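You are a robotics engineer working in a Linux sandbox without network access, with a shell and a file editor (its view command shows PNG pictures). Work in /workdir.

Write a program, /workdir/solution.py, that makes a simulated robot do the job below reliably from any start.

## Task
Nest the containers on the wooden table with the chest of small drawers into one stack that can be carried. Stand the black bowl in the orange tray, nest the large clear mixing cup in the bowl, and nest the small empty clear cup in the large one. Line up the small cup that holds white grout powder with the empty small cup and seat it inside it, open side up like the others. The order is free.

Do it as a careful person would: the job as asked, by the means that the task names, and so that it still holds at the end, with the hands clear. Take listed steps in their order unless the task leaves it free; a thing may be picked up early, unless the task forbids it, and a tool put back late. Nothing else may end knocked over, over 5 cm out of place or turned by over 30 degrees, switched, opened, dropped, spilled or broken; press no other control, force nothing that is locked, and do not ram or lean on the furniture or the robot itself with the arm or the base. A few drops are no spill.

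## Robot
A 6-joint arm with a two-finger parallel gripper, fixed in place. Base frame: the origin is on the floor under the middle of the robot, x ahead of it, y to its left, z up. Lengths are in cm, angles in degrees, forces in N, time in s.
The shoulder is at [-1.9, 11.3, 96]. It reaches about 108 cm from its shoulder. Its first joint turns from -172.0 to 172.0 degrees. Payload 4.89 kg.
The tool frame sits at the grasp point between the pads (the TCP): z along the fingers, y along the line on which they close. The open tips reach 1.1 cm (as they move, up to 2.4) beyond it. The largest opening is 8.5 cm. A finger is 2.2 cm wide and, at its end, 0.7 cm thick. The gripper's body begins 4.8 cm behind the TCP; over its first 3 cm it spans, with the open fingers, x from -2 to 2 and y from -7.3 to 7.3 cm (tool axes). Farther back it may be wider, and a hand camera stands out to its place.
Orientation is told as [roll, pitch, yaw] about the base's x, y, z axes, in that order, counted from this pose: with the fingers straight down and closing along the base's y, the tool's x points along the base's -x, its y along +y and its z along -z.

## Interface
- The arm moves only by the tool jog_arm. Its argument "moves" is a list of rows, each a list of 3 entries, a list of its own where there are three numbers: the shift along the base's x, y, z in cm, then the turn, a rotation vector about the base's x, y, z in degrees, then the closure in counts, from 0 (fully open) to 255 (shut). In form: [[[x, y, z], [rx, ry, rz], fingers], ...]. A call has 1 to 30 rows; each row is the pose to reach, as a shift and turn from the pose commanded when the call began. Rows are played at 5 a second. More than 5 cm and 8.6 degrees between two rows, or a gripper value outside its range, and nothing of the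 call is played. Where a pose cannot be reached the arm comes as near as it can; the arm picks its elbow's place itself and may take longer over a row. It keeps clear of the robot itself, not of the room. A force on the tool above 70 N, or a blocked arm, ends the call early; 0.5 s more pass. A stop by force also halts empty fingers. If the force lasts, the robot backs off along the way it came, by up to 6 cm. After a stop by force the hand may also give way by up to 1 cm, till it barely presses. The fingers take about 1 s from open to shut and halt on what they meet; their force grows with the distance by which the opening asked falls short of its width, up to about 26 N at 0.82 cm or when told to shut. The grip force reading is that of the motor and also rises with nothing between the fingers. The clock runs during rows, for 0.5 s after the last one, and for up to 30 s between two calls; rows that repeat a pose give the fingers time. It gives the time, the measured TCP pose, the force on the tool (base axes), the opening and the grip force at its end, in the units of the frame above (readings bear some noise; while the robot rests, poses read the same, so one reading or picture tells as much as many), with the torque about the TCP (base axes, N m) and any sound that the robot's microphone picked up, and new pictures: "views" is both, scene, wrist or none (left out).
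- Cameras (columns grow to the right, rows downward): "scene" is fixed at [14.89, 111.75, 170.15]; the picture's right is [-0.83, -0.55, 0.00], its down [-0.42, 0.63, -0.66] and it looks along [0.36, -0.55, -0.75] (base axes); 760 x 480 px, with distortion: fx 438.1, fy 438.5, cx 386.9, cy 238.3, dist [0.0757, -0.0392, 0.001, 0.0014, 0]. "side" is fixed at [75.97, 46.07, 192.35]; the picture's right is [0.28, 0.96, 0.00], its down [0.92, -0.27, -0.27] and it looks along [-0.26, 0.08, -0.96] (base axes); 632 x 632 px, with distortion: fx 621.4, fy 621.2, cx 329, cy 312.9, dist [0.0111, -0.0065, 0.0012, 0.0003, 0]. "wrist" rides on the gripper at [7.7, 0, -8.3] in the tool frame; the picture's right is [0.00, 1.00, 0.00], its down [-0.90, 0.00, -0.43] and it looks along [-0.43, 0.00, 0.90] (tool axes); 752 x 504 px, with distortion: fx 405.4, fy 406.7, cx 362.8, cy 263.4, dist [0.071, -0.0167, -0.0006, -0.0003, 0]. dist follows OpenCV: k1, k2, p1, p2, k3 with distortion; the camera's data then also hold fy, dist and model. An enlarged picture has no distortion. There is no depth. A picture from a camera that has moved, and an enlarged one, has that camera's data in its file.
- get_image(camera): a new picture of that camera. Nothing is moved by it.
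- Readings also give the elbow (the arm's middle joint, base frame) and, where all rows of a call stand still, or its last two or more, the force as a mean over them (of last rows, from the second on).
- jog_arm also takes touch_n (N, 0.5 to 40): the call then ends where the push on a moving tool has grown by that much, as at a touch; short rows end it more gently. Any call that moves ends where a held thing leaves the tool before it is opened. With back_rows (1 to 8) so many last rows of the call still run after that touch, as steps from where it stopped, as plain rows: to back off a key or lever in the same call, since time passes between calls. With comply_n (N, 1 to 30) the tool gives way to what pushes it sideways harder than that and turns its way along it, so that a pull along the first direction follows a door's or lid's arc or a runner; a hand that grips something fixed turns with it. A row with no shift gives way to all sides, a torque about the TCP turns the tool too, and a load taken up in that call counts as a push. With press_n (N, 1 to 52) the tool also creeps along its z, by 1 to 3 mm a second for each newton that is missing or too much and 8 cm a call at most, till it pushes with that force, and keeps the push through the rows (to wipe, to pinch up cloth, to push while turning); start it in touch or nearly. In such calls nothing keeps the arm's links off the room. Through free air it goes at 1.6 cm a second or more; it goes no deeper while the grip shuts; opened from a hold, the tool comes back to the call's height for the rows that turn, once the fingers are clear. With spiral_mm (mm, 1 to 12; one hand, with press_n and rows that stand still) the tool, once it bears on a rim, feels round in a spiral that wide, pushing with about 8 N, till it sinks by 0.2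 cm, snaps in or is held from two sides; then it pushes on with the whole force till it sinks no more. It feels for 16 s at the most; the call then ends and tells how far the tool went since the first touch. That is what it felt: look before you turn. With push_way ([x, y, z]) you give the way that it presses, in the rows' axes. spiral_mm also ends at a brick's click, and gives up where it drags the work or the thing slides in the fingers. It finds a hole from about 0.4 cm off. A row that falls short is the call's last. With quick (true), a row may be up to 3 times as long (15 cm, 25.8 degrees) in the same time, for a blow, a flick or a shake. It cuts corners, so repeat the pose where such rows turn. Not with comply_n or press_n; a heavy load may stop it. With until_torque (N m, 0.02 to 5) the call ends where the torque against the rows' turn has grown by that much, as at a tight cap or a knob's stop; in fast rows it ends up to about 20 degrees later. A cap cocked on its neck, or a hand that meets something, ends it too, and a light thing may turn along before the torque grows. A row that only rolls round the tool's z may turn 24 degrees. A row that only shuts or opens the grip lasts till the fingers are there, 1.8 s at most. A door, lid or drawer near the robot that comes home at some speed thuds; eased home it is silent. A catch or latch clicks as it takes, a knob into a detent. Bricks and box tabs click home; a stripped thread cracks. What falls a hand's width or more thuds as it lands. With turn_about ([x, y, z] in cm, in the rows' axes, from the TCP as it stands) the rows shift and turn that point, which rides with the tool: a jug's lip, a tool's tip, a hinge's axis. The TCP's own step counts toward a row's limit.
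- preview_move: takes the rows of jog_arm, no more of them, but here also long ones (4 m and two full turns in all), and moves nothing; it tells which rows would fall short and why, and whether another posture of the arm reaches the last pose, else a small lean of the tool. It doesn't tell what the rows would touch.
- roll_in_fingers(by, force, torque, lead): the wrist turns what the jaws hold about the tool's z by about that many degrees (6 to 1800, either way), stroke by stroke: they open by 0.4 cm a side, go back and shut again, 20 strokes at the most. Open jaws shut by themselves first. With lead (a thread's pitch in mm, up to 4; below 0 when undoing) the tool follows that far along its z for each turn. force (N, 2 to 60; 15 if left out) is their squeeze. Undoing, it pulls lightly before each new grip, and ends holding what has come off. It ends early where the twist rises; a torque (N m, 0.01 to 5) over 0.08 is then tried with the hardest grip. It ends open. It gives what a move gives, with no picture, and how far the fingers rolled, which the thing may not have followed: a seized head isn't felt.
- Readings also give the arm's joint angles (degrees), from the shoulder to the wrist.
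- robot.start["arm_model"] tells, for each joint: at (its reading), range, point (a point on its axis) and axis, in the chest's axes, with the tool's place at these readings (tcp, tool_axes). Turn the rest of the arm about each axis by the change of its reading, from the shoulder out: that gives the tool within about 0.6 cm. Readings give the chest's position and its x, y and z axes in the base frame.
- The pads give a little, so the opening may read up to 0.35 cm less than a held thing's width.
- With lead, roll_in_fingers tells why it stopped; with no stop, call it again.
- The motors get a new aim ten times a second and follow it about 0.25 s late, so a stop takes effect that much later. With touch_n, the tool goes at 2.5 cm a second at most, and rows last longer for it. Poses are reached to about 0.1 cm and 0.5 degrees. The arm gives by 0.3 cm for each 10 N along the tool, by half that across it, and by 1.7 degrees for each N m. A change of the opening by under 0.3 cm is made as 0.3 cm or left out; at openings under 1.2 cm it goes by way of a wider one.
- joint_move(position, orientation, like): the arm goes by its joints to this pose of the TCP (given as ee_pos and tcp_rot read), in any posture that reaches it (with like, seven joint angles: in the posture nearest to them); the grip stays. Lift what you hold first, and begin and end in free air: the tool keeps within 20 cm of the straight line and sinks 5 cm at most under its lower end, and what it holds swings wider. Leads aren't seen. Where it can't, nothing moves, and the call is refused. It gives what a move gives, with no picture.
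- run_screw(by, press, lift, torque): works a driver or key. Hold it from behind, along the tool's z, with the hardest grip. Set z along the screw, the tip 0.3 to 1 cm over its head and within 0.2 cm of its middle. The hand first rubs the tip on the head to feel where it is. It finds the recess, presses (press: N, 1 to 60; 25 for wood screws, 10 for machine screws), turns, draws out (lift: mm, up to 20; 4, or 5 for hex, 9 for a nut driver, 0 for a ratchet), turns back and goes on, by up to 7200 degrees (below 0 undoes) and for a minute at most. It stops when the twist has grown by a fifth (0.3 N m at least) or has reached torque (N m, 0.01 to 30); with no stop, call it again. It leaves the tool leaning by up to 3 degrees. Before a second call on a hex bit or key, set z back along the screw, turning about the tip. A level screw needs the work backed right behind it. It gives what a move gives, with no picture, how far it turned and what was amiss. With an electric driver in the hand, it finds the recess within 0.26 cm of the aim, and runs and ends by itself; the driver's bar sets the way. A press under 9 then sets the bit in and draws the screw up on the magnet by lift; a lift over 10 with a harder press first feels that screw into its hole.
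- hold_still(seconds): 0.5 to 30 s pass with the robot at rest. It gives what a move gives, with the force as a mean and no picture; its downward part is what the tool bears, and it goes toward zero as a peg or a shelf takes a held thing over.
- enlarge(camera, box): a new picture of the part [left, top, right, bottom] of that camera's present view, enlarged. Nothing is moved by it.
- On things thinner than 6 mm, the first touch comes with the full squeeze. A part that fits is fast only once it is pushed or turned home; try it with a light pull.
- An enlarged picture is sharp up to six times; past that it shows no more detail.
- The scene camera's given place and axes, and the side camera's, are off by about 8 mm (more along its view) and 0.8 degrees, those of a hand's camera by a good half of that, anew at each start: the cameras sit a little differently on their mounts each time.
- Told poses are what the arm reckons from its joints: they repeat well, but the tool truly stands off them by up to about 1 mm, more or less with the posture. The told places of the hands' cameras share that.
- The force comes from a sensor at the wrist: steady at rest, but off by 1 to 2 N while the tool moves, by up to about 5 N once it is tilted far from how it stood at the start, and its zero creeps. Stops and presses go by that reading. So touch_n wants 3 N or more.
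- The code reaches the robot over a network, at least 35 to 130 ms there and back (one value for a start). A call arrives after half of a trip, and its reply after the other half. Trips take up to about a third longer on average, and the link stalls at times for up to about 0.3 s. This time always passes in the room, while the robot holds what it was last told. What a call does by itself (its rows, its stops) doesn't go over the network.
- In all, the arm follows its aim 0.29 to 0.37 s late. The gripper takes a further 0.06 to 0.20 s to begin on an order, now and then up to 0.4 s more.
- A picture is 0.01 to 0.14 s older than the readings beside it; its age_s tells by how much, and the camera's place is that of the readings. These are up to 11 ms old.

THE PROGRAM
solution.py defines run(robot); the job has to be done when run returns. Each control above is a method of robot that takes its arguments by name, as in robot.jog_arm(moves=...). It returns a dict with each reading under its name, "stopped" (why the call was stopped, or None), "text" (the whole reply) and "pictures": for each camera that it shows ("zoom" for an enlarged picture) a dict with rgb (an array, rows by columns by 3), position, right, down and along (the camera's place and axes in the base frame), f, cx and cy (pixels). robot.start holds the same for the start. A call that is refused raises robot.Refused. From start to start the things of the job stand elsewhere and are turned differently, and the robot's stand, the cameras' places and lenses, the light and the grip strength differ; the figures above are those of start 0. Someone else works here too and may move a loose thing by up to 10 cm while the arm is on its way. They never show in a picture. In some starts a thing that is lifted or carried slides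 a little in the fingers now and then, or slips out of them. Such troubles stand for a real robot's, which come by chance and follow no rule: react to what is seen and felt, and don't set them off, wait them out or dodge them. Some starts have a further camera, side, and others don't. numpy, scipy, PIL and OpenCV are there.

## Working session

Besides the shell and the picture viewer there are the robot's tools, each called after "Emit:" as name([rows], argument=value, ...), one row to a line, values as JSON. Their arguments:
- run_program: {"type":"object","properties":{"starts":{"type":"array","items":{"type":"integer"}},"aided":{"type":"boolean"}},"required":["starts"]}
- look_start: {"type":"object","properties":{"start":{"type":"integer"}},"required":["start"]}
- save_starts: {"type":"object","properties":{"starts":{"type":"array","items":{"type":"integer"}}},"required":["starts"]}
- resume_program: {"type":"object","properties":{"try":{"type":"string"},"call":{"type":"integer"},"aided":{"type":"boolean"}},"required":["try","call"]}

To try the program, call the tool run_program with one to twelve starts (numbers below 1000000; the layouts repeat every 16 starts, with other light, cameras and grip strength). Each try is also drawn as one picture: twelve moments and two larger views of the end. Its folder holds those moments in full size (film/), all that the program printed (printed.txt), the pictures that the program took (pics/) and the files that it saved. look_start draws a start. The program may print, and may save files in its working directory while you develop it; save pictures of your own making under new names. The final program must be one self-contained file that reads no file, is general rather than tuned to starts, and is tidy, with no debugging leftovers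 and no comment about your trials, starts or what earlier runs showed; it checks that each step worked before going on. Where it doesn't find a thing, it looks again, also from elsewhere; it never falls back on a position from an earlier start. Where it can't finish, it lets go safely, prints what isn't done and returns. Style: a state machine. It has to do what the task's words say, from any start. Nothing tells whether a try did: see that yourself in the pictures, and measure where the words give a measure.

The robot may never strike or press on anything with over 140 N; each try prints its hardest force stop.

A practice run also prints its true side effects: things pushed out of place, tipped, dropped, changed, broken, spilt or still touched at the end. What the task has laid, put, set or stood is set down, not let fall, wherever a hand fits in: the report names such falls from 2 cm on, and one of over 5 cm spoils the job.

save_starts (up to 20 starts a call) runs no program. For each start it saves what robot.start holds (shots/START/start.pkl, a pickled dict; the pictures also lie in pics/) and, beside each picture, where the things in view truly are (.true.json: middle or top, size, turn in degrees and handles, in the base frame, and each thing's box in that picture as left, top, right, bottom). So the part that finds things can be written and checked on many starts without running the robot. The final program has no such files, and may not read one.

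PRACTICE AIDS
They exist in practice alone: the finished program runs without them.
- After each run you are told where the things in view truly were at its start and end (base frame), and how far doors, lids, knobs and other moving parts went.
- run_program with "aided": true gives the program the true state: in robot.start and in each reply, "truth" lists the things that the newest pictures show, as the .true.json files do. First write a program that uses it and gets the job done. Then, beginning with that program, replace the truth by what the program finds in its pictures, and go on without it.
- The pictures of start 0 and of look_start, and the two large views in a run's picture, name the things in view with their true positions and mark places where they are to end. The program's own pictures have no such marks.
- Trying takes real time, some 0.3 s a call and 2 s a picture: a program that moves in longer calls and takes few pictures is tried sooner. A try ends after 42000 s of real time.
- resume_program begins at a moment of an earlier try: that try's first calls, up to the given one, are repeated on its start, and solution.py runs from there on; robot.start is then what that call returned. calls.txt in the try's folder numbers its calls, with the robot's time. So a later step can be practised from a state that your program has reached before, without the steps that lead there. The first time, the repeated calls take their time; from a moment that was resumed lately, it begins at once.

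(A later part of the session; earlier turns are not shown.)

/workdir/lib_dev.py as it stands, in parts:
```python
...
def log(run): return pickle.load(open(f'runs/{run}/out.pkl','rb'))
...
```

```bash
cd /workdir && ls && cat src/a_head.py && cat src/b_vision.py
```

```text
cal.py
exp_base.py
lib_dev.py
meas.py
pics
runs
shots
solution.py
src
start0
t1.py
t2.py
t3.py
t4.py
"""Nest tray, bowl, mixing cup, empty cup and powder cup into one stack.

The hand camera is calibrated from a short sweep over the table. Each container is
then found by its outline, taken, measured in the hand, lowered until it is felt to
land, and checked in new pictures. Lengths are in cm and angles in degrees.
"""
from dataclasses import dataclass, replace
from itertools import combinations

import cv2
import numpy as np
from scipy.ndimage import maximum_filter
from scipy.optimize import least_squares
from scipy.signal import fftconvolve
from scipy.spatial.transform import Rotation

UP = np.array([0.0, 0.0, 1.0])

# The arm and its hand.
ARM_BASE = np.array([6.0, 0.0, 96.0])
WRIST_TO_TCP, WRIST_ASIDE, WRIST_STEP = 24.2, 13.4, 10.0
MAX_STRETCH, MAX_LAST_JOINT = 80.3, 172.0
CAMERA_IN_TOOL = np.array([7.7, 0.0, -8.3])
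CAMERA_AIM = np.array([-0.43, 0.0, 0.903])
FULL_OPENING = 8.5

# The containers.
TRAY_SIZE = np.array([16.0, 13.0])
TRAY_HEIGHT = 2.5
FLOOR_THICKNESS = 0.4
POWDER_HEIGHT, POWDER_RADIUS = 3.7, 3.12
USUAL_TABLE_HEIGHT = 88.0


@dataclass(frozen=True)
class Kind:
    """A round container that widens from its foot to its rim."""
    name: str
    rim: float
    base: float
    height: float
    wall: float
    grip_depth: float
    seat: float  # height of its foot over the foot of the container that takes it
    play: float  # how far off that container's axis it may stand

    @property
    def taper(self):
        return (self.rim - self.base) / self.height


BOWL = Kind("black bowl", 7.5, 5.25, 7.6, 0.3, 2.6, FLOOR_THICKNESS, 3.0)
MIXING = Kind("large mixing cup", 5.0, 4.0, 10.0, 0.2, 2.2, FLOOR_THICKNESS, 1.6)
EMPTY = Kind("small empty cup", 3.7, 3.0, 8.0, 0.2, 1.5, FLOOR_THICKNESS, 1.4)
POWDER = Kind("cup of grout powder", 3.7, 3.0, 8.0, 0.2, 1.7, 4.3, 0.6)
ORDER = (BOWL, MIXING, EMPTY, POWDER)


@dataclass(frozen=True)
class Sighting:
    """Where a thing is, and how well the pictures support that (0 to 1)."""
    foot: np.ndarray
    axis: np.ndarray
    support: float
    yaw: float = 0.0

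    @property
    def tilt(self):
        return np.degrees(np.arccos(min(self.axis[2], 1.0)))


def unit(vectors):
    return vectors / np.linalg.norm(vectors, axis=-1, keepdims=True)


def level(angle):
    """The level unit vector at this angle from the base's x."""
    angle = np.radians(angle)
    return np.stack([np.cos(angle), np.sin(angle), np.zeros_like(angle)], axis=-1)


def apart(a, b):
    """Level distance between points."""
    return np.linalg.norm((a - b)[..., :2], axis=-1)


def at_height(point, z):
    return np.array([point[0], point[1], z])


def azimuth(point):
    return np.degrees(np.arctan2(point[1] - ARM_BASE[1], point[0] - ARM_BASE[0]))


# ---------------------------------------------------------------------- pictures

def edge_field(lab):
    """Edge directions as doubled-angle complex numbers, of length 1 at clear edges."""
    smooth = cv2.GaussianBlur(lab, (0, 0), BLUR)
    dx, dy = (cv2.Sobel(smooth, cv2.CV_32F, *order, scale=0.125) for order in ((1, 0), (0, 1)))
    energy = (dx * dx + dy * dy).sum(-1)
    return ((dx + 1j * dy) ** 2).sum(-1) / (energy + EPS * np.sqrt(energy) + 1e-6)

BLUR=1.0; EPS=1.0; CHROMA=2.5

class View:
    """A picture with its camera, corrected by the mount's error (shift, then turn)."""

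    def __init__(self, picture, mount=np.zeros(6)):
        self.rgb = np.ascontiguousarray(picture["rgb"])
        self.focal = np.array([picture["f"], picture.get("fy", picture["f"])])
        self.centre = np.array([picture["cx"], picture["cy"]])
        self.dist = np.array(picture.get("dist", np.zeros(5)), float)
        self.origin, self.axes = mounted(picture, mount)
        lab = cv2.cvtColor(self.rgb.astype(np.float32) / 255, cv2.COLOR_RGB2Lab)
        self.lab = lab * np.float32([1, CHROMA, CHROMA])
        field = edge_field(self.lab)
        self.edges = np.dstack([field.real, field.imag]).astype(np.float32)

    def project(self, points):
        local = (points - self.origin) @ self.axes
        depth = np.maximum(local[..., 2], 1e-3)
        x, y = (np.clip(local[..., i] / depth, -1.4, 1.4) for i in (0, 1))
        k1, k2, p1, p2, k3 = self.dist
        r2 = x * x + y * y
        gain = 1 + r2 * (k1 + r2 * (k2 + r2 * k3))
        u = x * gain + 2 * p1 * x * y + p2 * (r2 + 2 * x * x)
        v = y * gain + 2 * p2 * x * y + p1 * (r2 + 2 * y * y)
        return np.stack([u, v], axis=-1) * self.focal + self.centre

    def rays(self, pixels):
        """Directions through pixels, in the camera's own axes."""
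        plain = (np.reshape(pixels, (-1, 1, 2)) - self.centre) / self.focal
        plain = cv2.undistortPoints(plain, np.eye(3), self.dist).reshape(-1, 2)
        return np.column_stack([plain, np.ones(len(plain))])

    def on_plane(self, pixels, z):
        rays = self.rays(pixels) @ self.axes.T
        return self.origin + rays * (z - self.origin[2]) / np.minimum(rays[:, 2:], -1e-3)

    @staticmethod
    def sample(image, pixels, outside=0.0):
        return cv2.remap(image, pixels.astype(np.float32), None, cv2.INTER_LINEAR,
                         borderValue=(outside,) * 3)

    def colour(self, points):
        """Lab colours at these points; not a number outside the picture."""
        lab = self.sample(self.lab, self.project(points)[None], np.nan)[0]
        return lab / np.float32([1, CHROMA, CHROMA])

    def support(self, points, tangents):
        """How well edges follow each candidate outline (candidates by points by 3)."""
        pixels = self.project(points)
        du, dv = np.moveaxis(unit(self.project(points + 0.01 * tangents) - pixels + 1e-9), -1, 0)
        edges = self.sample(self.edges, pixels)
        return -(edges[..., 0] * (du * du - dv * dv) + edges[..., 1] * 2 * du * dv).mean(-1)


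def mounted(picture, mount):
    """The camera's true place and axes, given the error of its mount."""
    axes = Rotation.from_matrix(np.column_stack([picture[k] for k in ("right", "down", "along")]))
    return (picture["position"] + axes.apply(mount[:3]),
            (axes * Rotation.from_rotvec(mount[3:], degrees=True)).as_matrix())


def calibrate(pictures):
    """The hand camera's mount error and points of the room, from matched features."""
    sift = cv2.SIFT_create(nfeatures=2500, contrastThreshold=0.01)
    features = []
    for picture in pictures:
        view = View(picture)
        keys, codes = sift.detectAndCompute(cv2.cvtColor(view.rgb, cv2.COLOR_RGB2GRAY), None)
        features.append((view.rays(np.array([key.pt for key in keys]) - 0.25), codes))
    pairs = []
    for i, j in combinations(range(len(pictures)), 2):
        matches = cv2.BFMatcher().knnMatch(features[i][1], features[j][1], k=2)
        good = [best for best, second in matches if best.distance < 0.72 * second.distance]
        a = features[i][0][[match.queryIdx for match in good]]
        b = features[j][0][[match.trainIdx for match in good]]
        moved = np.linalg.norm(a - b, axis=1) > 0.01  # the fingers ride with the camera
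        pairs.append((i, j, a[moved], b[moved]))

    def intersect(mount):
        cameras = [mounted(picture, mount) for picture in pictures]
        misses, points = [], []
        for i, j, a, b in pairs:
            (origin, axes_a), (other, axes_b) = cameras[i], cameras[j]
            a, b, baseline = a @ axes_a.T, b @ axes_b.T, other - origin
            across_a, across_b = np.cross(baseline, a), np.cross(baseline, b)
            spread = np.hstack([across_a @ axes_b[:, :2], across_b @ axes_a[:, :2]])
            misses.append((across_a * b).sum(1) / np.linalg.norm(spread, axis=1))
            normal = np.cross(a, b)
            reach = (across_b * normal).sum(1) / (normal * normal).sum(1)
            points.append(origin + a * reach[:, None])
        return np.concatenate(misses) * pictures[0]["f"], np.vstack(points)

    mount = np.zeros(6)
    for scale in (3.0, 1.0, 0.5):
        mount = least_squares(lambda m: np.r_[intersect(m)[0], m], mount,
                              loss="cauchy", f_scale=scale).x
    misses, points = intersect(mount)
    return mount, points[np.abs(misses) < 0.7]


def table_height(points, near):
    """The height at which the points around a place on the table cover the widest area."""
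    points = points[(apart(points, near) < 65) & (np.abs(points[:, 2] - near[2]) < 12)]
    if len(points) < 20:
        return None
    layers = [points[np.abs(points[:, 2] - z) < 0.4] for z in points[:, 2]]
    widest = max(layers, key=lambda layer: len(np.unique(layer[:, :2] // 4, axis=0)))
    return float(np.median(widest[:, 2]))


# ---------------------------------------------------------------------- outlines

def ring(centres, axes, radius, count):
    first = unit(np.cross([0.0, 1.0, 0.0], axes))[:, None]
    second = np.cross(axes[:, None], first)
    angles = np.linspace(0, 2 * np.pi, count, endpoint=False)[:, None]
    cos, sin = np.cos(angles), np.sin(angles)
    return centres[:, None] + radius * (cos * first + sin * second), cos * second - sin * first


def container_outline(kind, feet, axes, nested):
    """Points and tangents of the circles that show of a container, for many poses."""
    circles = [(kind.height, kind.rim, 72), (kind.height, kind.rim - kind.wall, 36)]
    if kind is POWDER:
        circles.append((POWDER_HEIGHT, POWDER_RADIUS, 48))
    elif kind is not BOWL and not nested:
        circles.append((0.0, kind.base, 48))
    parts = [ring(feet + height * axes, axes, radius, count) for height, radius, count in circles]
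    return [np.concatenate(part, axis=1) for part in zip(*parts)]


def tray_outline(feet, yaws):
    steps = np.linspace(-0.45, 0.45, 24)[:, None]
    length, width = level(yaws)[:, None], level(yaws + 90)[:, None]
    top = feet[:, None] + TRAY_HEIGHT * UP
    points, tangents = [], []
    for along, across, (span, gap) in ((length, width, TRAY_SIZE), (width, length, TRAY_SIZE[::-1])):
        for side in (-0.5, 0.5):
            points.append(top + steps * span * along + side * gap * across)
            tangents.append(along + 0 * steps)
    return np.concatenate(points, axis=1), np.concatenate(tangents, axis=1)


def best_fit(views, outline, spread, rounds=9, count=300):
    """The offsets, of about the given spread, whose outline the edges support best."""
    random = np.random.default_rng(0)
    spread = np.array(spread, float)
    mean, shape = np.zeros(len(spread)), np.eye(len(spread))
    for _ in range(rounds):
        trials = random.multivariate_normal(mean, shape, count)
        trials[0] = mean
        points, tangents = outline(trials * spread)
        support = np.mean([view.support(points, tangents) for view in views], axis=0)
        elite = trials[np.argsort(0.004 * (trials ** 2).sum(1) - support)[:count // 10]]
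        mean, shape = elite.mean(0), 0.9 * np.cov(elite.T) + 0.1 * shape
    return mean * spread, float(support[0])


def fit_container(views, kind, foot, spread, axis=UP, nested=False):
    """Refine a container's pose; spread is for its rim's level place, height and lean."""
    rim = foot + kind.height * axis
    shift, rise, lean = spread

    def poses(offsets):
        axes = unit(axis + np.radians(offsets[:, 3:]) @ np.eye(3)[:2])
        return rim + offsets[:, :3] - kind.height * axes, axes

    offsets, support = best_fit(
        views, lambda offsets: container_outline(kind, *poses(offsets), nested),
        [shift, shift, rise, lean, lean], rounds=14 if lean else 8)
    feet, axes = poses(offsets[None])
    return Sighting(feet[0], axes[0], support)


def fit_tray(views, guess, shift):
    def outline(offsets):
        return tray_outline(guess.foot + offsets[:, :2] @ np.eye(3)[:2], guess.yaw + offsets[:, 2])

    offsets, support = best_fit(views, outline, [shift, shift, 5 * shift])
    return Sighting(guess.foot + [*offsets[:2], 0], UP, support, guess.yaw + offsets[2])


def rim_candidates(views, kind, foot, reach, count, cell=0.12):
    """Feet of upright containers whose rims get the most votes around a place."""
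    steps = np.arange(-reach - kind.rim, reach + kind.rim, cell)
    grid = foot + np.stack([*np.meshgrid(steps, steps), np.zeros((len(steps),) * 2)], axis=-1)
    field = 0
    for view in views:
        flat = view.sample(view.lab, view.project(grid + kind.height * UP), np.nan)
        with np.errstate(invalid="ignore"):
            field = field + np.nan_to_num(edge_field(flat))
    half = int(kind.rim / cell) + 4
    spokes = cell * (np.arange(-half, half + 1) + 1j * np.arange(-half, half + 1)[:, None])
    band = np.exp(-0.5 * ((np.abs(spokes) - kind.rim + kind.wall / 4) / 0.1) ** 2)
    votes = fftconvolve(field, band * np.exp(-2j * np.angle(spokes)), "same").real
    peaks = (votes == maximum_filter(votes, int(2 / cell))) & (apart(grid, foot) < reach)
    return grid[peaks][np.argsort(-votes[peaks])[:count]]


def orange_patches(view, z):
    """Sightings of orange patches of the tray's size, taken to stand at height z."""
    red, green, blue = np.moveaxis(cv2.GaussianBlur(view.rgb, (0, 0), 1).astype(float), -1, 0)
    mask = (red > 40) & (red > 1.7 * green) & (red > 1.9 * blue) & (green - blue < 0.5 * (red - green))
    contours, _ = cv2.findContours(mask.astype(np.uint8), cv2.RETR_EXTERNAL, cv2.CHAIN_APPROX_NONE)
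    patches = []
    for contour in contours:
        if cv2.contourArea(contour) < 150:
            continue
        border = view.on_plane(contour, z + TRAY_HEIGHT)[:, :2].astype(np.float32)
        middle, size, yaw = cv2.minAreaRect(border)
        miss = np.abs(np.sort(size)[::-1] / TRAY_SIZE - 1).max()
        fill = cv2.contourArea(border) / max(size[0] * size[1], 1)
        foot = np.array([*middle, z])
        if miss < 0.4 and fill > 0.6 and apart(foot, ARM_BASE) < 125:
            patches.append(Sighting(foot, UP, fill - miss, yaw + 90 * (size[0] < size[1])))
    return patches
```

```bash
cd /workdir && cat lib_dev.py t2.py t4.py && cat solution.py && ls runs
```

```text
import pickle,json,glob,numpy as np
def truth(i):
    d={}
    for f in glob.glob(f'shots/{i}/pics/*.true.json'):
        for t in json.load(open(f))['things']:
            d[t['name']]=t
    return d
def start(i): return pickle.load(open(f'shots/{i}/start.pkl','rb'))
def log(run): return pickle.load(open(f'runs/{run}/out.pkl','rb'))
def things(r):
    tr=r.get('truth') or []
    return {t['name']:t for t in (tr['things'] if isinstance(tr,dict) else tr)}
S6=[13,2,7,8,10,4,1,15,5,12]
from lib_dev import *; import time,sys
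exec(open('src/a_head.py').read()+open('src/b_vision.py').read())
NAME={BOWL:'grout bowl',MIXING:'mixing cup',EMPTY:'empty paint cup',POWDER:'cup of grout powder'}
def foot(t): return np.array(t['centre'][:2]+[t['foot_top_z'][0]])
if __name__=='__main__':
  for i in range(16):
    s=start(i); T=foot(truth(i)['empty hardware tray'])
    print(i,[(c,[(round(apart(p.foot,T),1),round(p.support,2)) for p in orange_patches(View(s['pictures'][c]),88)]) for c in ('scene','side')].__repr__().replace('np.float64',''))
  C={}
  for i in S6:
    L=log(f'006_start{i}'); P=[r['pictures']['wrist'] for t,r in L[1:] if 'wrist' in r['pictures']]
    T=truth(i); t=time.time(); m,pts=calibrate(P[:6]); z=table_height(pts,foot(T['empty hardware tray'])); C[i]=(m,z)
    print(i,m.round(2),len(pts),round(z,2),round(time.time()-t,1))
  pickle.dump(C,open('/tmp/C.pkl','wb'))
from t2 import *; import t2
C=pickle.load(open('/tmp/C.pkl','rb'))
for a in sys.argv[1:]: exec('t2.'+a)
E=[]
for i in S6:
    L=log(f'006_start{i}'); T=truth(i); m,z=C[i]
    S=[View(r['pictures']['wrist'],m) for t,r in L if t=='survey']
    out=f'{i:2d}'; t0=time.time()
    for k in ORDER:
        f=foot(T[NAME[k]]); v=[View(r['pictures']['wrist'],m) for t,r in L if t=='look '+NAME[k]]
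        res=[]
        for views,c,reach in ((S,at_height(foot(T['mixing cup']),z),45),(v,at_height(f,z),14)):
            cs=[fit_container(views,k,c,(.25,0,0)) for c in rim_candidates(views,k,c,reach,5)]
            twin=[foot(T[NAME[o]]) for o in ORDER if o.rim==k.rim]
            tr=[c for c in cs if apart(c.foot,f)<1]; fa=[c.support for c in cs if min(apart(c.foot,w) for w in twin)>1]
            res.append(f'{tr[0].support:.2f}/{max(fa):.2f} {apart(tr[0].foot,f):.2f}' if tr else '  MISS ')
        E.append([tr[0].support,max(fa),apart(tr[0].foot,f)])
        out+=' | '+' , '.join(res)
    v=[View(r['pictures']['wrist'],m) for t,r in L if t=='look empty hardware tray']
    s=fit_tray(v,orange_patches(v[0],z)[0],.3); e=s.foot-foot(T['empty hardware tray'])
    print(out,'| %.2f %.2f'%(s.support,np.hypot(*e[:2])),round(time.time()-t0))
print(np.array(E).reshape(-1,4,3).mean(0).round(3))
import numpy as np, pickle
from scipy.spatial.transform import Rotation as Rot
R0=np.diag([-1.,1,-1]); UP=np.array([0,0,1.]); BASE=np.array([6.,0,96])
CAM=np.array([7.7,0,-8.3]); LOOK=np.array([-.4295,0,.9031])
def rot_of(r): return Rot.from_euler('xyz',r['tcp_rot'],degrees=True).as_matrix()@R0
def tool_rot(psi,th,phi=0,spin=0):
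    return (Rot.from_euler('ZXY',[psi,-phi,-th],degrees=True)*Rot.from_euler('z',spin,degrees=True)).as_matrix()@np.diag([1.,-1,-1])
def azim(p): return np.degrees(np.arctan2(p[1],p[0]-6))
def polar(r,az,z): return np.array([6+r*np.cos(np.radians(az)),r*np.sin(np.radians(az)),z])
def arm(p,R):
    w=p-24.2*R[:,2]-BASE; q=np.arctan2(w[1],w[0])-np.arcsin(13.4/np.hypot(*w[:2]))
    h=np.array([np.cos(q),np.sin(q),0]); a5=np.cross(R[:,2],np.cross(UP,h)); a5/=np.linalg.norm(a5)
    w1=w-10*a5
    return np.hypot(w1@h,w1[2]), 180-np.degrees(np.arctan2(R[:,0]@np.cross(a5,R[:,2]),R[:,0]@a5))
LOG=[]
class A:
    def __init__(s,robot): s.r=robot; s.g=0; s.T={}; s.note(robot.start,'start')
    def note(s,r,tag):
        s.last=r; LOG.append((tag,r))
        tr=r.get('truth') or []
        for t in (tr['things'] if isinstance(tr,dict) else tr): s.T[t['name']]=t
        if 'out of reach' in r['text'] or r['stopped']: print(tag,r['text'][-200:])
    def go(s,p,R,tag,views='none',step=4,**k):
        p0=np.array(s.last['ee_pos']); Rn=rot_of(s.last)
        d=np.array(p)-p0; w=Rot.from_matrix(R@Rn.T).as_rotvec(degrees=True)
        n=int(max(np.ceil(np.linalg.norm(d)/step),np.ceil(np.linalg.norm(w)/8),1)); n=min(n,28)
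        rows=[[list(d*i/n),list(w*i/n),s.g] for i in list(range(1,n+1))+[n,n]]
        s.note(s.r.jog_arm(moves=rows,views=views,**k),tag)
def aim(t,dist,th0):
    for th in range(th0,80,3):
        R=tool_rot(azim(t)+5,th); p=t-R@(CAM+dist*LOOK)
        if arm(p,R)[0]<80: return p,R
def run(robot):
    a=A(robot); p=np.array(a.last['ee_pos']); az=azim(p)
    a.go(polar(60,az,125),rot_of(a.last),'out')
    a.go(polar(60,az,125),tool_rot(az+90,0),'turn')
    at=azim(a.T['empty hardware tray']['centre'])
    a.go(polar(62,(az+at-20)/2,124),tool_rot((az+at-20)/2+90,0),'swing')
    a.go(polar(66,at-20,122),tool_rot(at-20,25,0,120),'spin120','wrist')
    a.go(polar(68,at-10,122),tool_rot(at-10,28,0,60),'spin60','wrist')
    for d,r,z,th in ((0,60,122,55),(20,56,122,58),(40,60,122,55),(22,72,118,38)):
        a.go(polar(r,at-d,z),tool_rot(at-d+5,th),'survey','wrist')
    for n in ['cup of grout powder','empty paint cup','mixing cup','grout bowl','empty hardware tray']:
        t=np.array(a.T[n]['centre'][:2]+[a.T[n]['foot_top_z'][1]])
        p,R=aim(t,24,32); a.go(p,R,'look '+n,'wrist')
    pickle.dump(LOG,open('out.pkl','wb'))
002_start0
003_start0
004_start6
005_start11
005_start13
005_start14
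005_start3
005_start4
005_start8
006_start1
006_start10
006_start12
006_start13
006_start15
006_start2
006_start4
006_start5
006_start7
006_start8
```

View /workdir/start0/pics/000_scene.png

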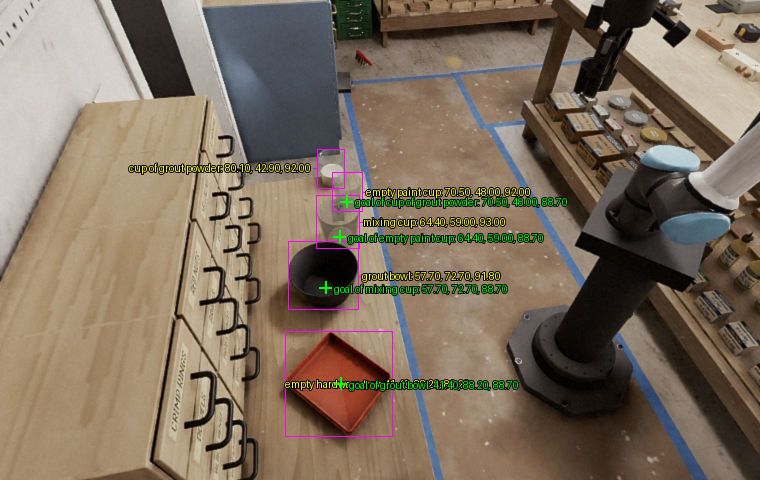

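View /workdir/start0/pics/000_side.png

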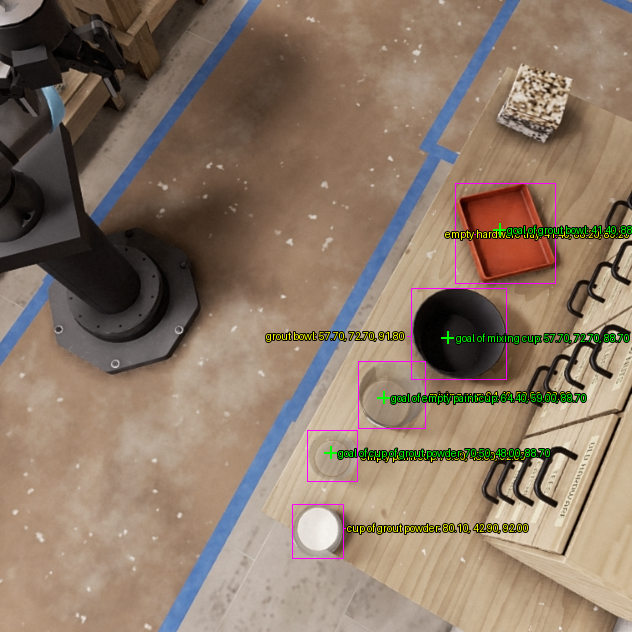

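```bash
cd /workdir && ls runs/003_start0 runs/003_start0/pics | head -80; cat runs/003_start0/calls.txt | cut -c1-200 | head -80; python3 -c "
from lib_dev import *
L=log('003_start0')
for i,(t,r) in enumerate(L): print(i,t,list(r['pictures']),r['ee_pos'],r['tcp_rot'],r['grip_width'])
print(L[5][1].keys())
print(L[5][1]['text'])
"
```

```text
runs/003_start0:
calls.txt
film
film.png
out.pkl
pics
printed.txt
solution.py

runs/003_start0/pics:
000_scene.json
000_scene.png
000_side.json
000_side.png
000_wrist.json
000_wrist.png
002_scene.json
002_scene.png
002_wrist.json
002_wrist.png
003_wrist.json
003_wrist.png
004_wrist.json
004_wrist.png
006_scene.json
006_scene.png
006_wrist.json
006_wrist.png
007_scene.json
007_scene.png
007_wrist.json
007_wrist.png
008_scene.json
008_scene.png
008_wrist.json
008_wrist.png
009_wrist.json
009_wrist.png
010_scene.json
010_scene.png
010_wrist.json
010_wrist.png
011_wrist.json
011_wrist.png
012_wrist.json
012_wrist.png
013_scene.json
013_scene.png
013_wrist.json
013_wrist.png
014_wrist.json
014_wrist.png
015_wrist.json
015_wrist.png
017_scene.json
017_scene.png
017_wrist.json
017_wrist.png
018_scene.json
018_scene.png
018_wrist.json
018_wrist.png
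019_scene.json
019_scene.png
019_wrist.json
019_wrist.png
020_wrist.json
020_wrist.png
021_scene.json
021_scene.png
021_wrist.json
021_wrist.png
022_wrist.json
022_wrist.png
023_wrist.json
023_wrist.png
024_scene.json
024_scene.png
024_wrist.json
024_wrist.png
1 3.7 s jog_arm
2 7.1 s jog_arm
3 10.3 s jog_arm
4 13.2 s jog_arm
5 15.1 s jog_arm
6 16.9 s jog_arm
7 20.4 s jog_arm
8 22.4 s jog_arm
9 24.6 s jog_arm
10 26.4 s jog_arm
11 28.6 s jog_arm
12 30.8 s jog_arm
13 34.5 s jog_arm
14 37.0 s jog_arm
15 39.2 s jog_arm
16 41.8 s jog_arm
17 47.0 s jog_arm
18 51.1 s jog_arm
19 53.4 s jog_arm
20 55.3 s jog_arm
21 57.5 s jog_arm
22 59.4 s jog_arm
23 64.0 s jog_arm
24 66.6 s jog_arm
25 68.8 s jog_arm
26 71.9 s jog_arm
27 78.1 s jog_arm
28 83.1 s jog_arm
29 84.8 s jog_arm
30 86.6 s jog_arm
31 88.8 s jog_arm
32 90.6 s jog_arm
33 95.7 s jog_arm
34 98.3 s jog_arm
35 100.3 s jog_arm
36 103.3 s jog_arm
37 110.1 s jog_arm
38 112.5 s jog_arm
39 113.7 s jog_arm
40 115.5 s jog_arm
41 117.7 s jog_arm
42 119.3 s jog_arm
0 start ['scene', 'wrist', 'side'] [24.96, 29.69, 129.54] [0.0, 0.0, 0.0] 8.53
1 turn [] [24.98, 29.69, 129.58] [0.0, 0.0, -90.1] 8.53
2 view ['scene', 'wrist'] [44.96, 49.98, 117.94] [0.0, 25.1, -119.6] 2.48
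3 over grout bowl ['wrist'] [51.48, 76.13, 105.99] [18.9, 30.6, -112.9] 2.48
4 down ['wrist'] [51.42, 76.1, 95.08] [19.4, 30.4, -112.2] 2.48
5 shut ['scene', 'wrist'] [51.41, 76.11, 95.09] [19.2, 30.4, -112.3] 0.61
6 lift ['scene', 'wrist'] [51.43, 76.09, 99.13] [19.8, 30.6, -112.0] 0.61
7 carry ['scene', 'wrist'] [34.55, 89.98, 99.12] [19.1, 30.7, -98.9] 0.61
8 lower ['wrist'] [34.56, 90.01, 96.9] [19.3, 30.3, -98.8] 0.61
9 touch ['scene', 'wrist'] [34.5, 90.09, 95.47] [19.3, 30.4, -98.8] 0.61
10 open ['wrist'] [34.5, 90.09, 95.47] [19.3, 30.4, -98.8] 1.01
11 up ['wrist'] [33.4, 90.41, 99.51] [18.9, 30.8, -99.0] 1.01
12 up2 ['scene', 'wrist'] [32.0, 86.82, 107.94] [19.4, 30.5, -98.8] 1.01
13 over mixing cup ['wrist'] [60.44, 61.71, 106.03] [6.9, 31.9, -127.9] 2.48
14 down ['wrist'] [60.33, 61.74, 98.01] [6.9, 31.8, -128.4] 2.48
15 shut ['scene', 'wrist'] [60.33, 61.74, 98.01] [6.8, 31.8, -128.4] 0.63
16 lift ['scene', 'wrist'] [60.38, 61.66, 107.57] [6.8, 31.8, -127.9] 0.63
17 carry ['scene', 'wrist'] [36.71, 89.18, 107.48] [6.5, 31.8, -105.4] 0.63
18 lower ['wrist'] [36.62, 89.13, 100.38] [6.6, 31.7, -105.3] 0.63
19 touch ['scene', 'wrist'] [36.61, 89.13, 98.8] [6.7, 31.8, -105.3] 0.63
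20 open ['wrist'] [36.61, 89.13, 98.8] [6.6, 31.8, -105.3] 1.01
21 up ['wrist'] [36.25, 89.28, 102.82] [6.9, 32.0, -105.5] 1.01
22 up2 ['scene', 'wrist'] [34.78, 85.7, 107.99] [6.6, 31.8, -105.2] 1.01
23 over empty paint cup ['wrist'] [67.63, 50.17, 106.02] [5.8, 31.8, -137.4] 2.48
24 down ['wrist'] [67.57, 50.26, 96.63] [5.8, 31.8, -137.4] 2.48
25 shut ['scene', 'wrist'] [67.56, 50.26, 96.63] [6.3, 31.7, -137.1] 0.67
26 lift ['scene', 'wrist'] [67.58, 50.21, 108.61] [5.8, 31.9, -137.4] 0.63
27 carry ['scene', 'wrist'] [38.26, 88.11, 108.6] [5.9, 32.1, -105.5] 0.63
28 lower ['wrist'] [38.28, 88.22, 99.2] [5.5, 31.8, -106.2] 0.63
29 touch ['scene', 'wrist'] [38.26, 88.21, 98.44] [5.6, 31.8, -106.0] 0.67
30 open ['wrist'] [38.24, 88.21, 98.44] [5.6, 31.8, -106.0] 1.01
31 up ['wrist'] [37.91, 88.32, 102.47] [6.2, 31.9, -105.7] 1.01
32 up2 ['scene', 'wrist'] [36.39, 84.79, 107.99] [6.2, 31.9, -105.7] 1.01
33 over cup of grout powder ['wrist'] [77.42, 45.43, 105.97] [5.7, 31.6, -143.8] 2.48
34 down ['wrist'] [77.49, 45.43, 96.6] [5.7, 32.0, -143.8] 2.48
35 shut ['scene', 'wrist'] [77.49, 45.43, 96.6] [5.6, 32.0, -143.8] 0.63
36 lift ['scene', 'wrist'] [77.48, 45.43, 108.69] [6.1, 31.9, -143.6] 0.61
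37 carry ['scene', 'wrist'] [38.19, 88.19, 108.62] [6.0, 31.9, -106.1] 0.57
38 lower ['wrist'] [38.26, 88.19, 105.72] [6.2, 32.1, -106.1] 0.57
39 touch ['scene', 'wrist'] [38.25, 88.17, 105.61] [6.1, 31.8, -106.0] 0.57
40 open ['wrist'] [38.24, 88.18, 105.62] [6.1, 31.8, -106.1] 1.01
41 up ['wrist'] [37.93, 88.31, 109.6] [5.7, 32.1, -106.3] 1.01
42 up2 ['scene', 'wrist'] [36.46, 84.74, 108.04] [6.1, 31.8, -106.1] 1.01
dict_keys(['stopped', 'text', 'time', 'ee_pos', 'tcp_rot', 'contact_force', 'mean force', 'ft_torque', 'grip_width', 'gripper_force', 'joint angles', 'elbow', "joints allow a turn about the tool's z of", 'chest position', 'chest axes', 'truth', 'pictures'])
time: 15.1
ee_pos: [51.41, 76.11, 95.09]
tcp_rot: [19.2, 30.4, -112.3]
contact_force: [0.2, 1.7, -0.2]
mean force: [0.16, 1.36, -0.27]
ft_torque: [-0.07, 0.06, -0.02]
grip_width: 0.61
gripper_force: 24.7
joint angles: [53.7, 46.7, 0.0, 67.3, 147.7, 101.7, 167.6]
elbow: [23.7, 25.31, 125.21]
joints allow a turn about the tool's z of: [0.0, -340.0]
chest position: [0.02, 0.02, 96.01]
chest axes: [[1.0, 0.0, 0.0], [0.0, 1.0, 0.0], [0.0, 0.0, 1.0]]
```

```bash
cd /workdir && python3 -c "
from lib_dev import *
import cv2
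L=log('003_start0')
idx=[4,6,7,12,14,16,17,22,24,26,27,32]
ims=[cv2.resize(L[i][1]['pictures']['wrist']['rgb'],None,fx=.62,fy=.62,interpolation=cv2.INTER_AREA) for i in idx]
M=np.vstack([np.hstack(ims[k:k+4]) for k in range(0,12,4)])
cv2.imwrite('/tmp/m.png',M[...,::-1])
L=log('005_start3')
for i,(t,r) in enumerate(L): print(i,t,list(r['pictures']),r['ee_pos'],r['tcp_rot'],r['grip_width'],r['mean force'] if 'mean force' in r else None)
L=log('003_start0')
for i,(t,r) in enumerate(L): print(i,t,r.get('mean force'),r['contact_force'],r['ft_torque'],r['gripper_force'])
"
```

```text
0 start ['scene', 'wrist', 'side'] [24.2, 39.14, 128.41] [0.0, 0.0, -0.1] 8.53 None
1 _turn [] [24.19, 39.15, 128.4] [-0.1, 0.0, -90.0] 8.53 [-0.07, 0.2, -0.15]
2 _view ['scene', 'wrist'] [55.04, 41.96, 115.02] [0.0, 25.0, -130.0] 8.53 [-0.1, 0.63, 0.43]
3 _over ['wrist'] [76.44, 39.35, 103.93] [0.0, 30.0, -146.1] 8.53 [-0.43, 0.75, 0.13]
4 _down [] [76.51, 39.36, 95.61] [0.0, 30.0, -145.5] 8.53 [-0.4, 0.9, 0.35]
5 shut [] [76.51, 39.37, 95.54] [0.0, 30.0, -145.5] 7.24 [-0.68, 1.19, 0.39]
6 _lift ['wrist'] [76.53, 39.31, 105.49] [0.0, 30.1, -146.0] 7.24 [-0.43, 0.75, -0.75]
7 _carry ['wrist'] [65.52, 44.21, 105.04] [0.1, 30.0, -138.1] 7.24 [-0.54, 0.7, -0.71]
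8 _carry [] [65.51, 44.19, 104.52] [0.1, 30.0, -138.2] 7.24 [-0.16, 0.43, -0.32]
9 _touch ['wrist'] [65.49, 44.21, 99.78] [0.1, 30.0, -138.7] 7.24 None
10 _press ['wrist'] [65.48, 44.21, 99.78] [0.1, 30.0, -138.7] 7.24 None
11 _open [] [65.48, 44.21, 99.79] [0.1, 30.0, -138.7] 8.5 [0.11, 0.9, 0.68]
12 _up ['wrist'] [65.51, 44.21, 107.46] [0.1, 30.0, -138.2] 8.5 [-0.14, 0.2, 0.22]
0 start None [0.0, 0.0, 0.0] [0.0, 0.0, 0.0] 0.2
1 turn [-0.36, -0.83, -0.1] [-0.4, -0.9, -0.3] [0.13, -0.05, 0.0] 0.1
2 view [0.06, -0.39, -0.49] [0.0, -1.1, -0.8] [0.18, -0.08, 0.08] 0.1
3 over grout bowl [0.49, 1.35, -0.93] [0.2, 0.7, -1.1] [-0.02, -0.1, 0.0] 0.0
4 down [0.09, 1.16, -0.64] [0.2, 0.9, -0.2] [-0.08, -0.03, -0.01] 0.1
5 shut [0.16, 1.36, -0.27] [0.2, 1.7, -0.2] [-0.07, 0.06, -0.02] 24.7
6 lift [-0.22, 0.8, -2.49] [-0.4, 1.1, -2.6] [-0.02, -0.09, -0.08] 25.2
7 carry [-0.01, 0.27, -2.2] [0.4, 0.0, -1.9] [0.07, 0.07, 0.07] 25.1
8 lower [0.06, -0.26, -2.72] [0.0, -0.2, -2.5] [0.13, -0.01, 0.06] 25.1
9 touch None [0.5, 0.5, -1.0] [0.07, 0.07, 0.07] 24.9
10 open [0.64, 0.25, -1.11] [0.5, 0.2, -1.6] [0.09, -0.07, 0.08] 0.0
11 up [0.28, 0.62, -0.97] [0.2, 0.6, -0.9] [0.0, -0.08, 0.01] 0.1
12 up2 [0.01, 0.18, -0.98] [0.0, 0.6, -1.1] [0.01, -0.1, 0.0] 0.2
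13 over mixing cup [0.41, 0.48, -0.95] [0.2, 0.9, -1.0] [-0.06, -0.09, -0.01] 0.1
14 down [0.38, 0.57, -0.34] [0.4, 0.6, -0.2] [-0.05, 0.01, 0.03] 0.0
15 shut [0.4, 0.72, -0.47] [0.5, 0.7, -0.8] [-0.02, -0.01, 0.02] 24.5
16 lift [-0.18, 0.85, -1.26] [0.0, 1.0, -1.5] [-0.03, -0.11, -0.04] 24.8
17 carry [0.12, -0.71, -0.68] [0.3, -0.7, -0.4] [0.13, -0.01, 0.07] 24.4
18 lower [0.32, -0.15, -1.04] [0.2, -0.1, -1.0] [0.08, -0.03, 0.06] 24.2
19 touch None [0.5, -0.4, 0.9] [0.13, -0.03, 0.11] 24.8
20 open [0.2, -0.78, -0.02] [-0.1, -0.5, -0.2] [0.09, -0.09, 0.06] 0.7
21 up [0.11, -0.71, -0.9] [-0.1, -0.8, -1.1] [0.18, -0.11, 0.05] 0.1
22 up2 [0.33, -0.92, -0.96] [0.7, -0.7, -1.0] [0.18, -0.01, 0.11] 0.1
23 over empty paint cup [0.3, 0.68, -0.72] [-0.1, 1.6, -0.8] [-0.17, -0.09, -0.08] 0.1
24 down [0.56, 0.78, -0.69] [0.5, 1.0, -0.5] [-0.08, 0.0, 0.0] 0.0
25 shut [0.66, 1.01, -1.09] [0.8, 1.0, -1.2] [-0.06, -0.01, 0.01] 25.2
26 lift [0.31, 0.48, -1.4] [0.3, 0.5, -1.7] [0.03, -0.11, 0.0] 25.1
27 carry [0.14, -0.55, -1.01] [0.7, -0.7, -1.0] [0.16, -0.02, 0.11] 24.7
28 lower [0.31, -0.62, -0.97] [0.2, -0.4, -0.6] [0.1, -0.06, 0.07] 24.9
29 touch None [0.2, -0.7, -0.2] [0.11, -0.07, 0.08] 24.4
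30 open [0.13, -0.78, 0.05] [0.6, -0.6, 0.1] [0.11, 0.0, 0.11] 0.0
31 up [0.35, -0.58, -0.82] [0.3, -0.4, -0.9] [0.13, -0.05, 0.06] 0.1
32 up2 [0.49, -0.45, -0.71] [0.7, -0.1, -0.5] [0.07, 0.03, 0.08] 0.2
33 over cup of grout powder [0.44, 0.87, -0.99] [0.4, 1.3, -0.9] [-0.12, -0.03, -0.05] 0.1
34 down [0.44, 1.05, -0.67] [0.4, 0.7, -0.5] [-0.05, -0.03, 0.0] 0.1
35 shut [0.22, 0.97, -0.62] [0.4, 1.3, -0.8] [-0.07, -0.01, -0.02] 24.6
36 lift [0.41, 0.98, -1.75] [0.5, 1.0, -1.8] [-0.04, -0.02, -0.04] 25.3
37 carry [-0.38, -0.64, -1.34] [-0.5, -0.6, -1.0] [0.11, -0.1, 0.03] 24.1
38 lower None [0.8, -0.8, -1.0] [0.16, 0.0, 0.1] 25.0
39 touch None [0.3, -0.3, -1.5] [0.12, -0.06, 0.08] 24.2
40 open [-0.07, -0.62, -1.2] [-0.2, -0.4, -1.1] [0.13, -0.11, 0.06] 0.1
41 up [-0.01, -0.66, -0.89] [0.0, -0.5, -0.8] [0.13, -0.09, 0.06] 0.1
42 up2 [0.22, -0.96, -1.15] [0.2, -0.7, -0.7] [0.15, -0.05, 0.08] 0.0
```

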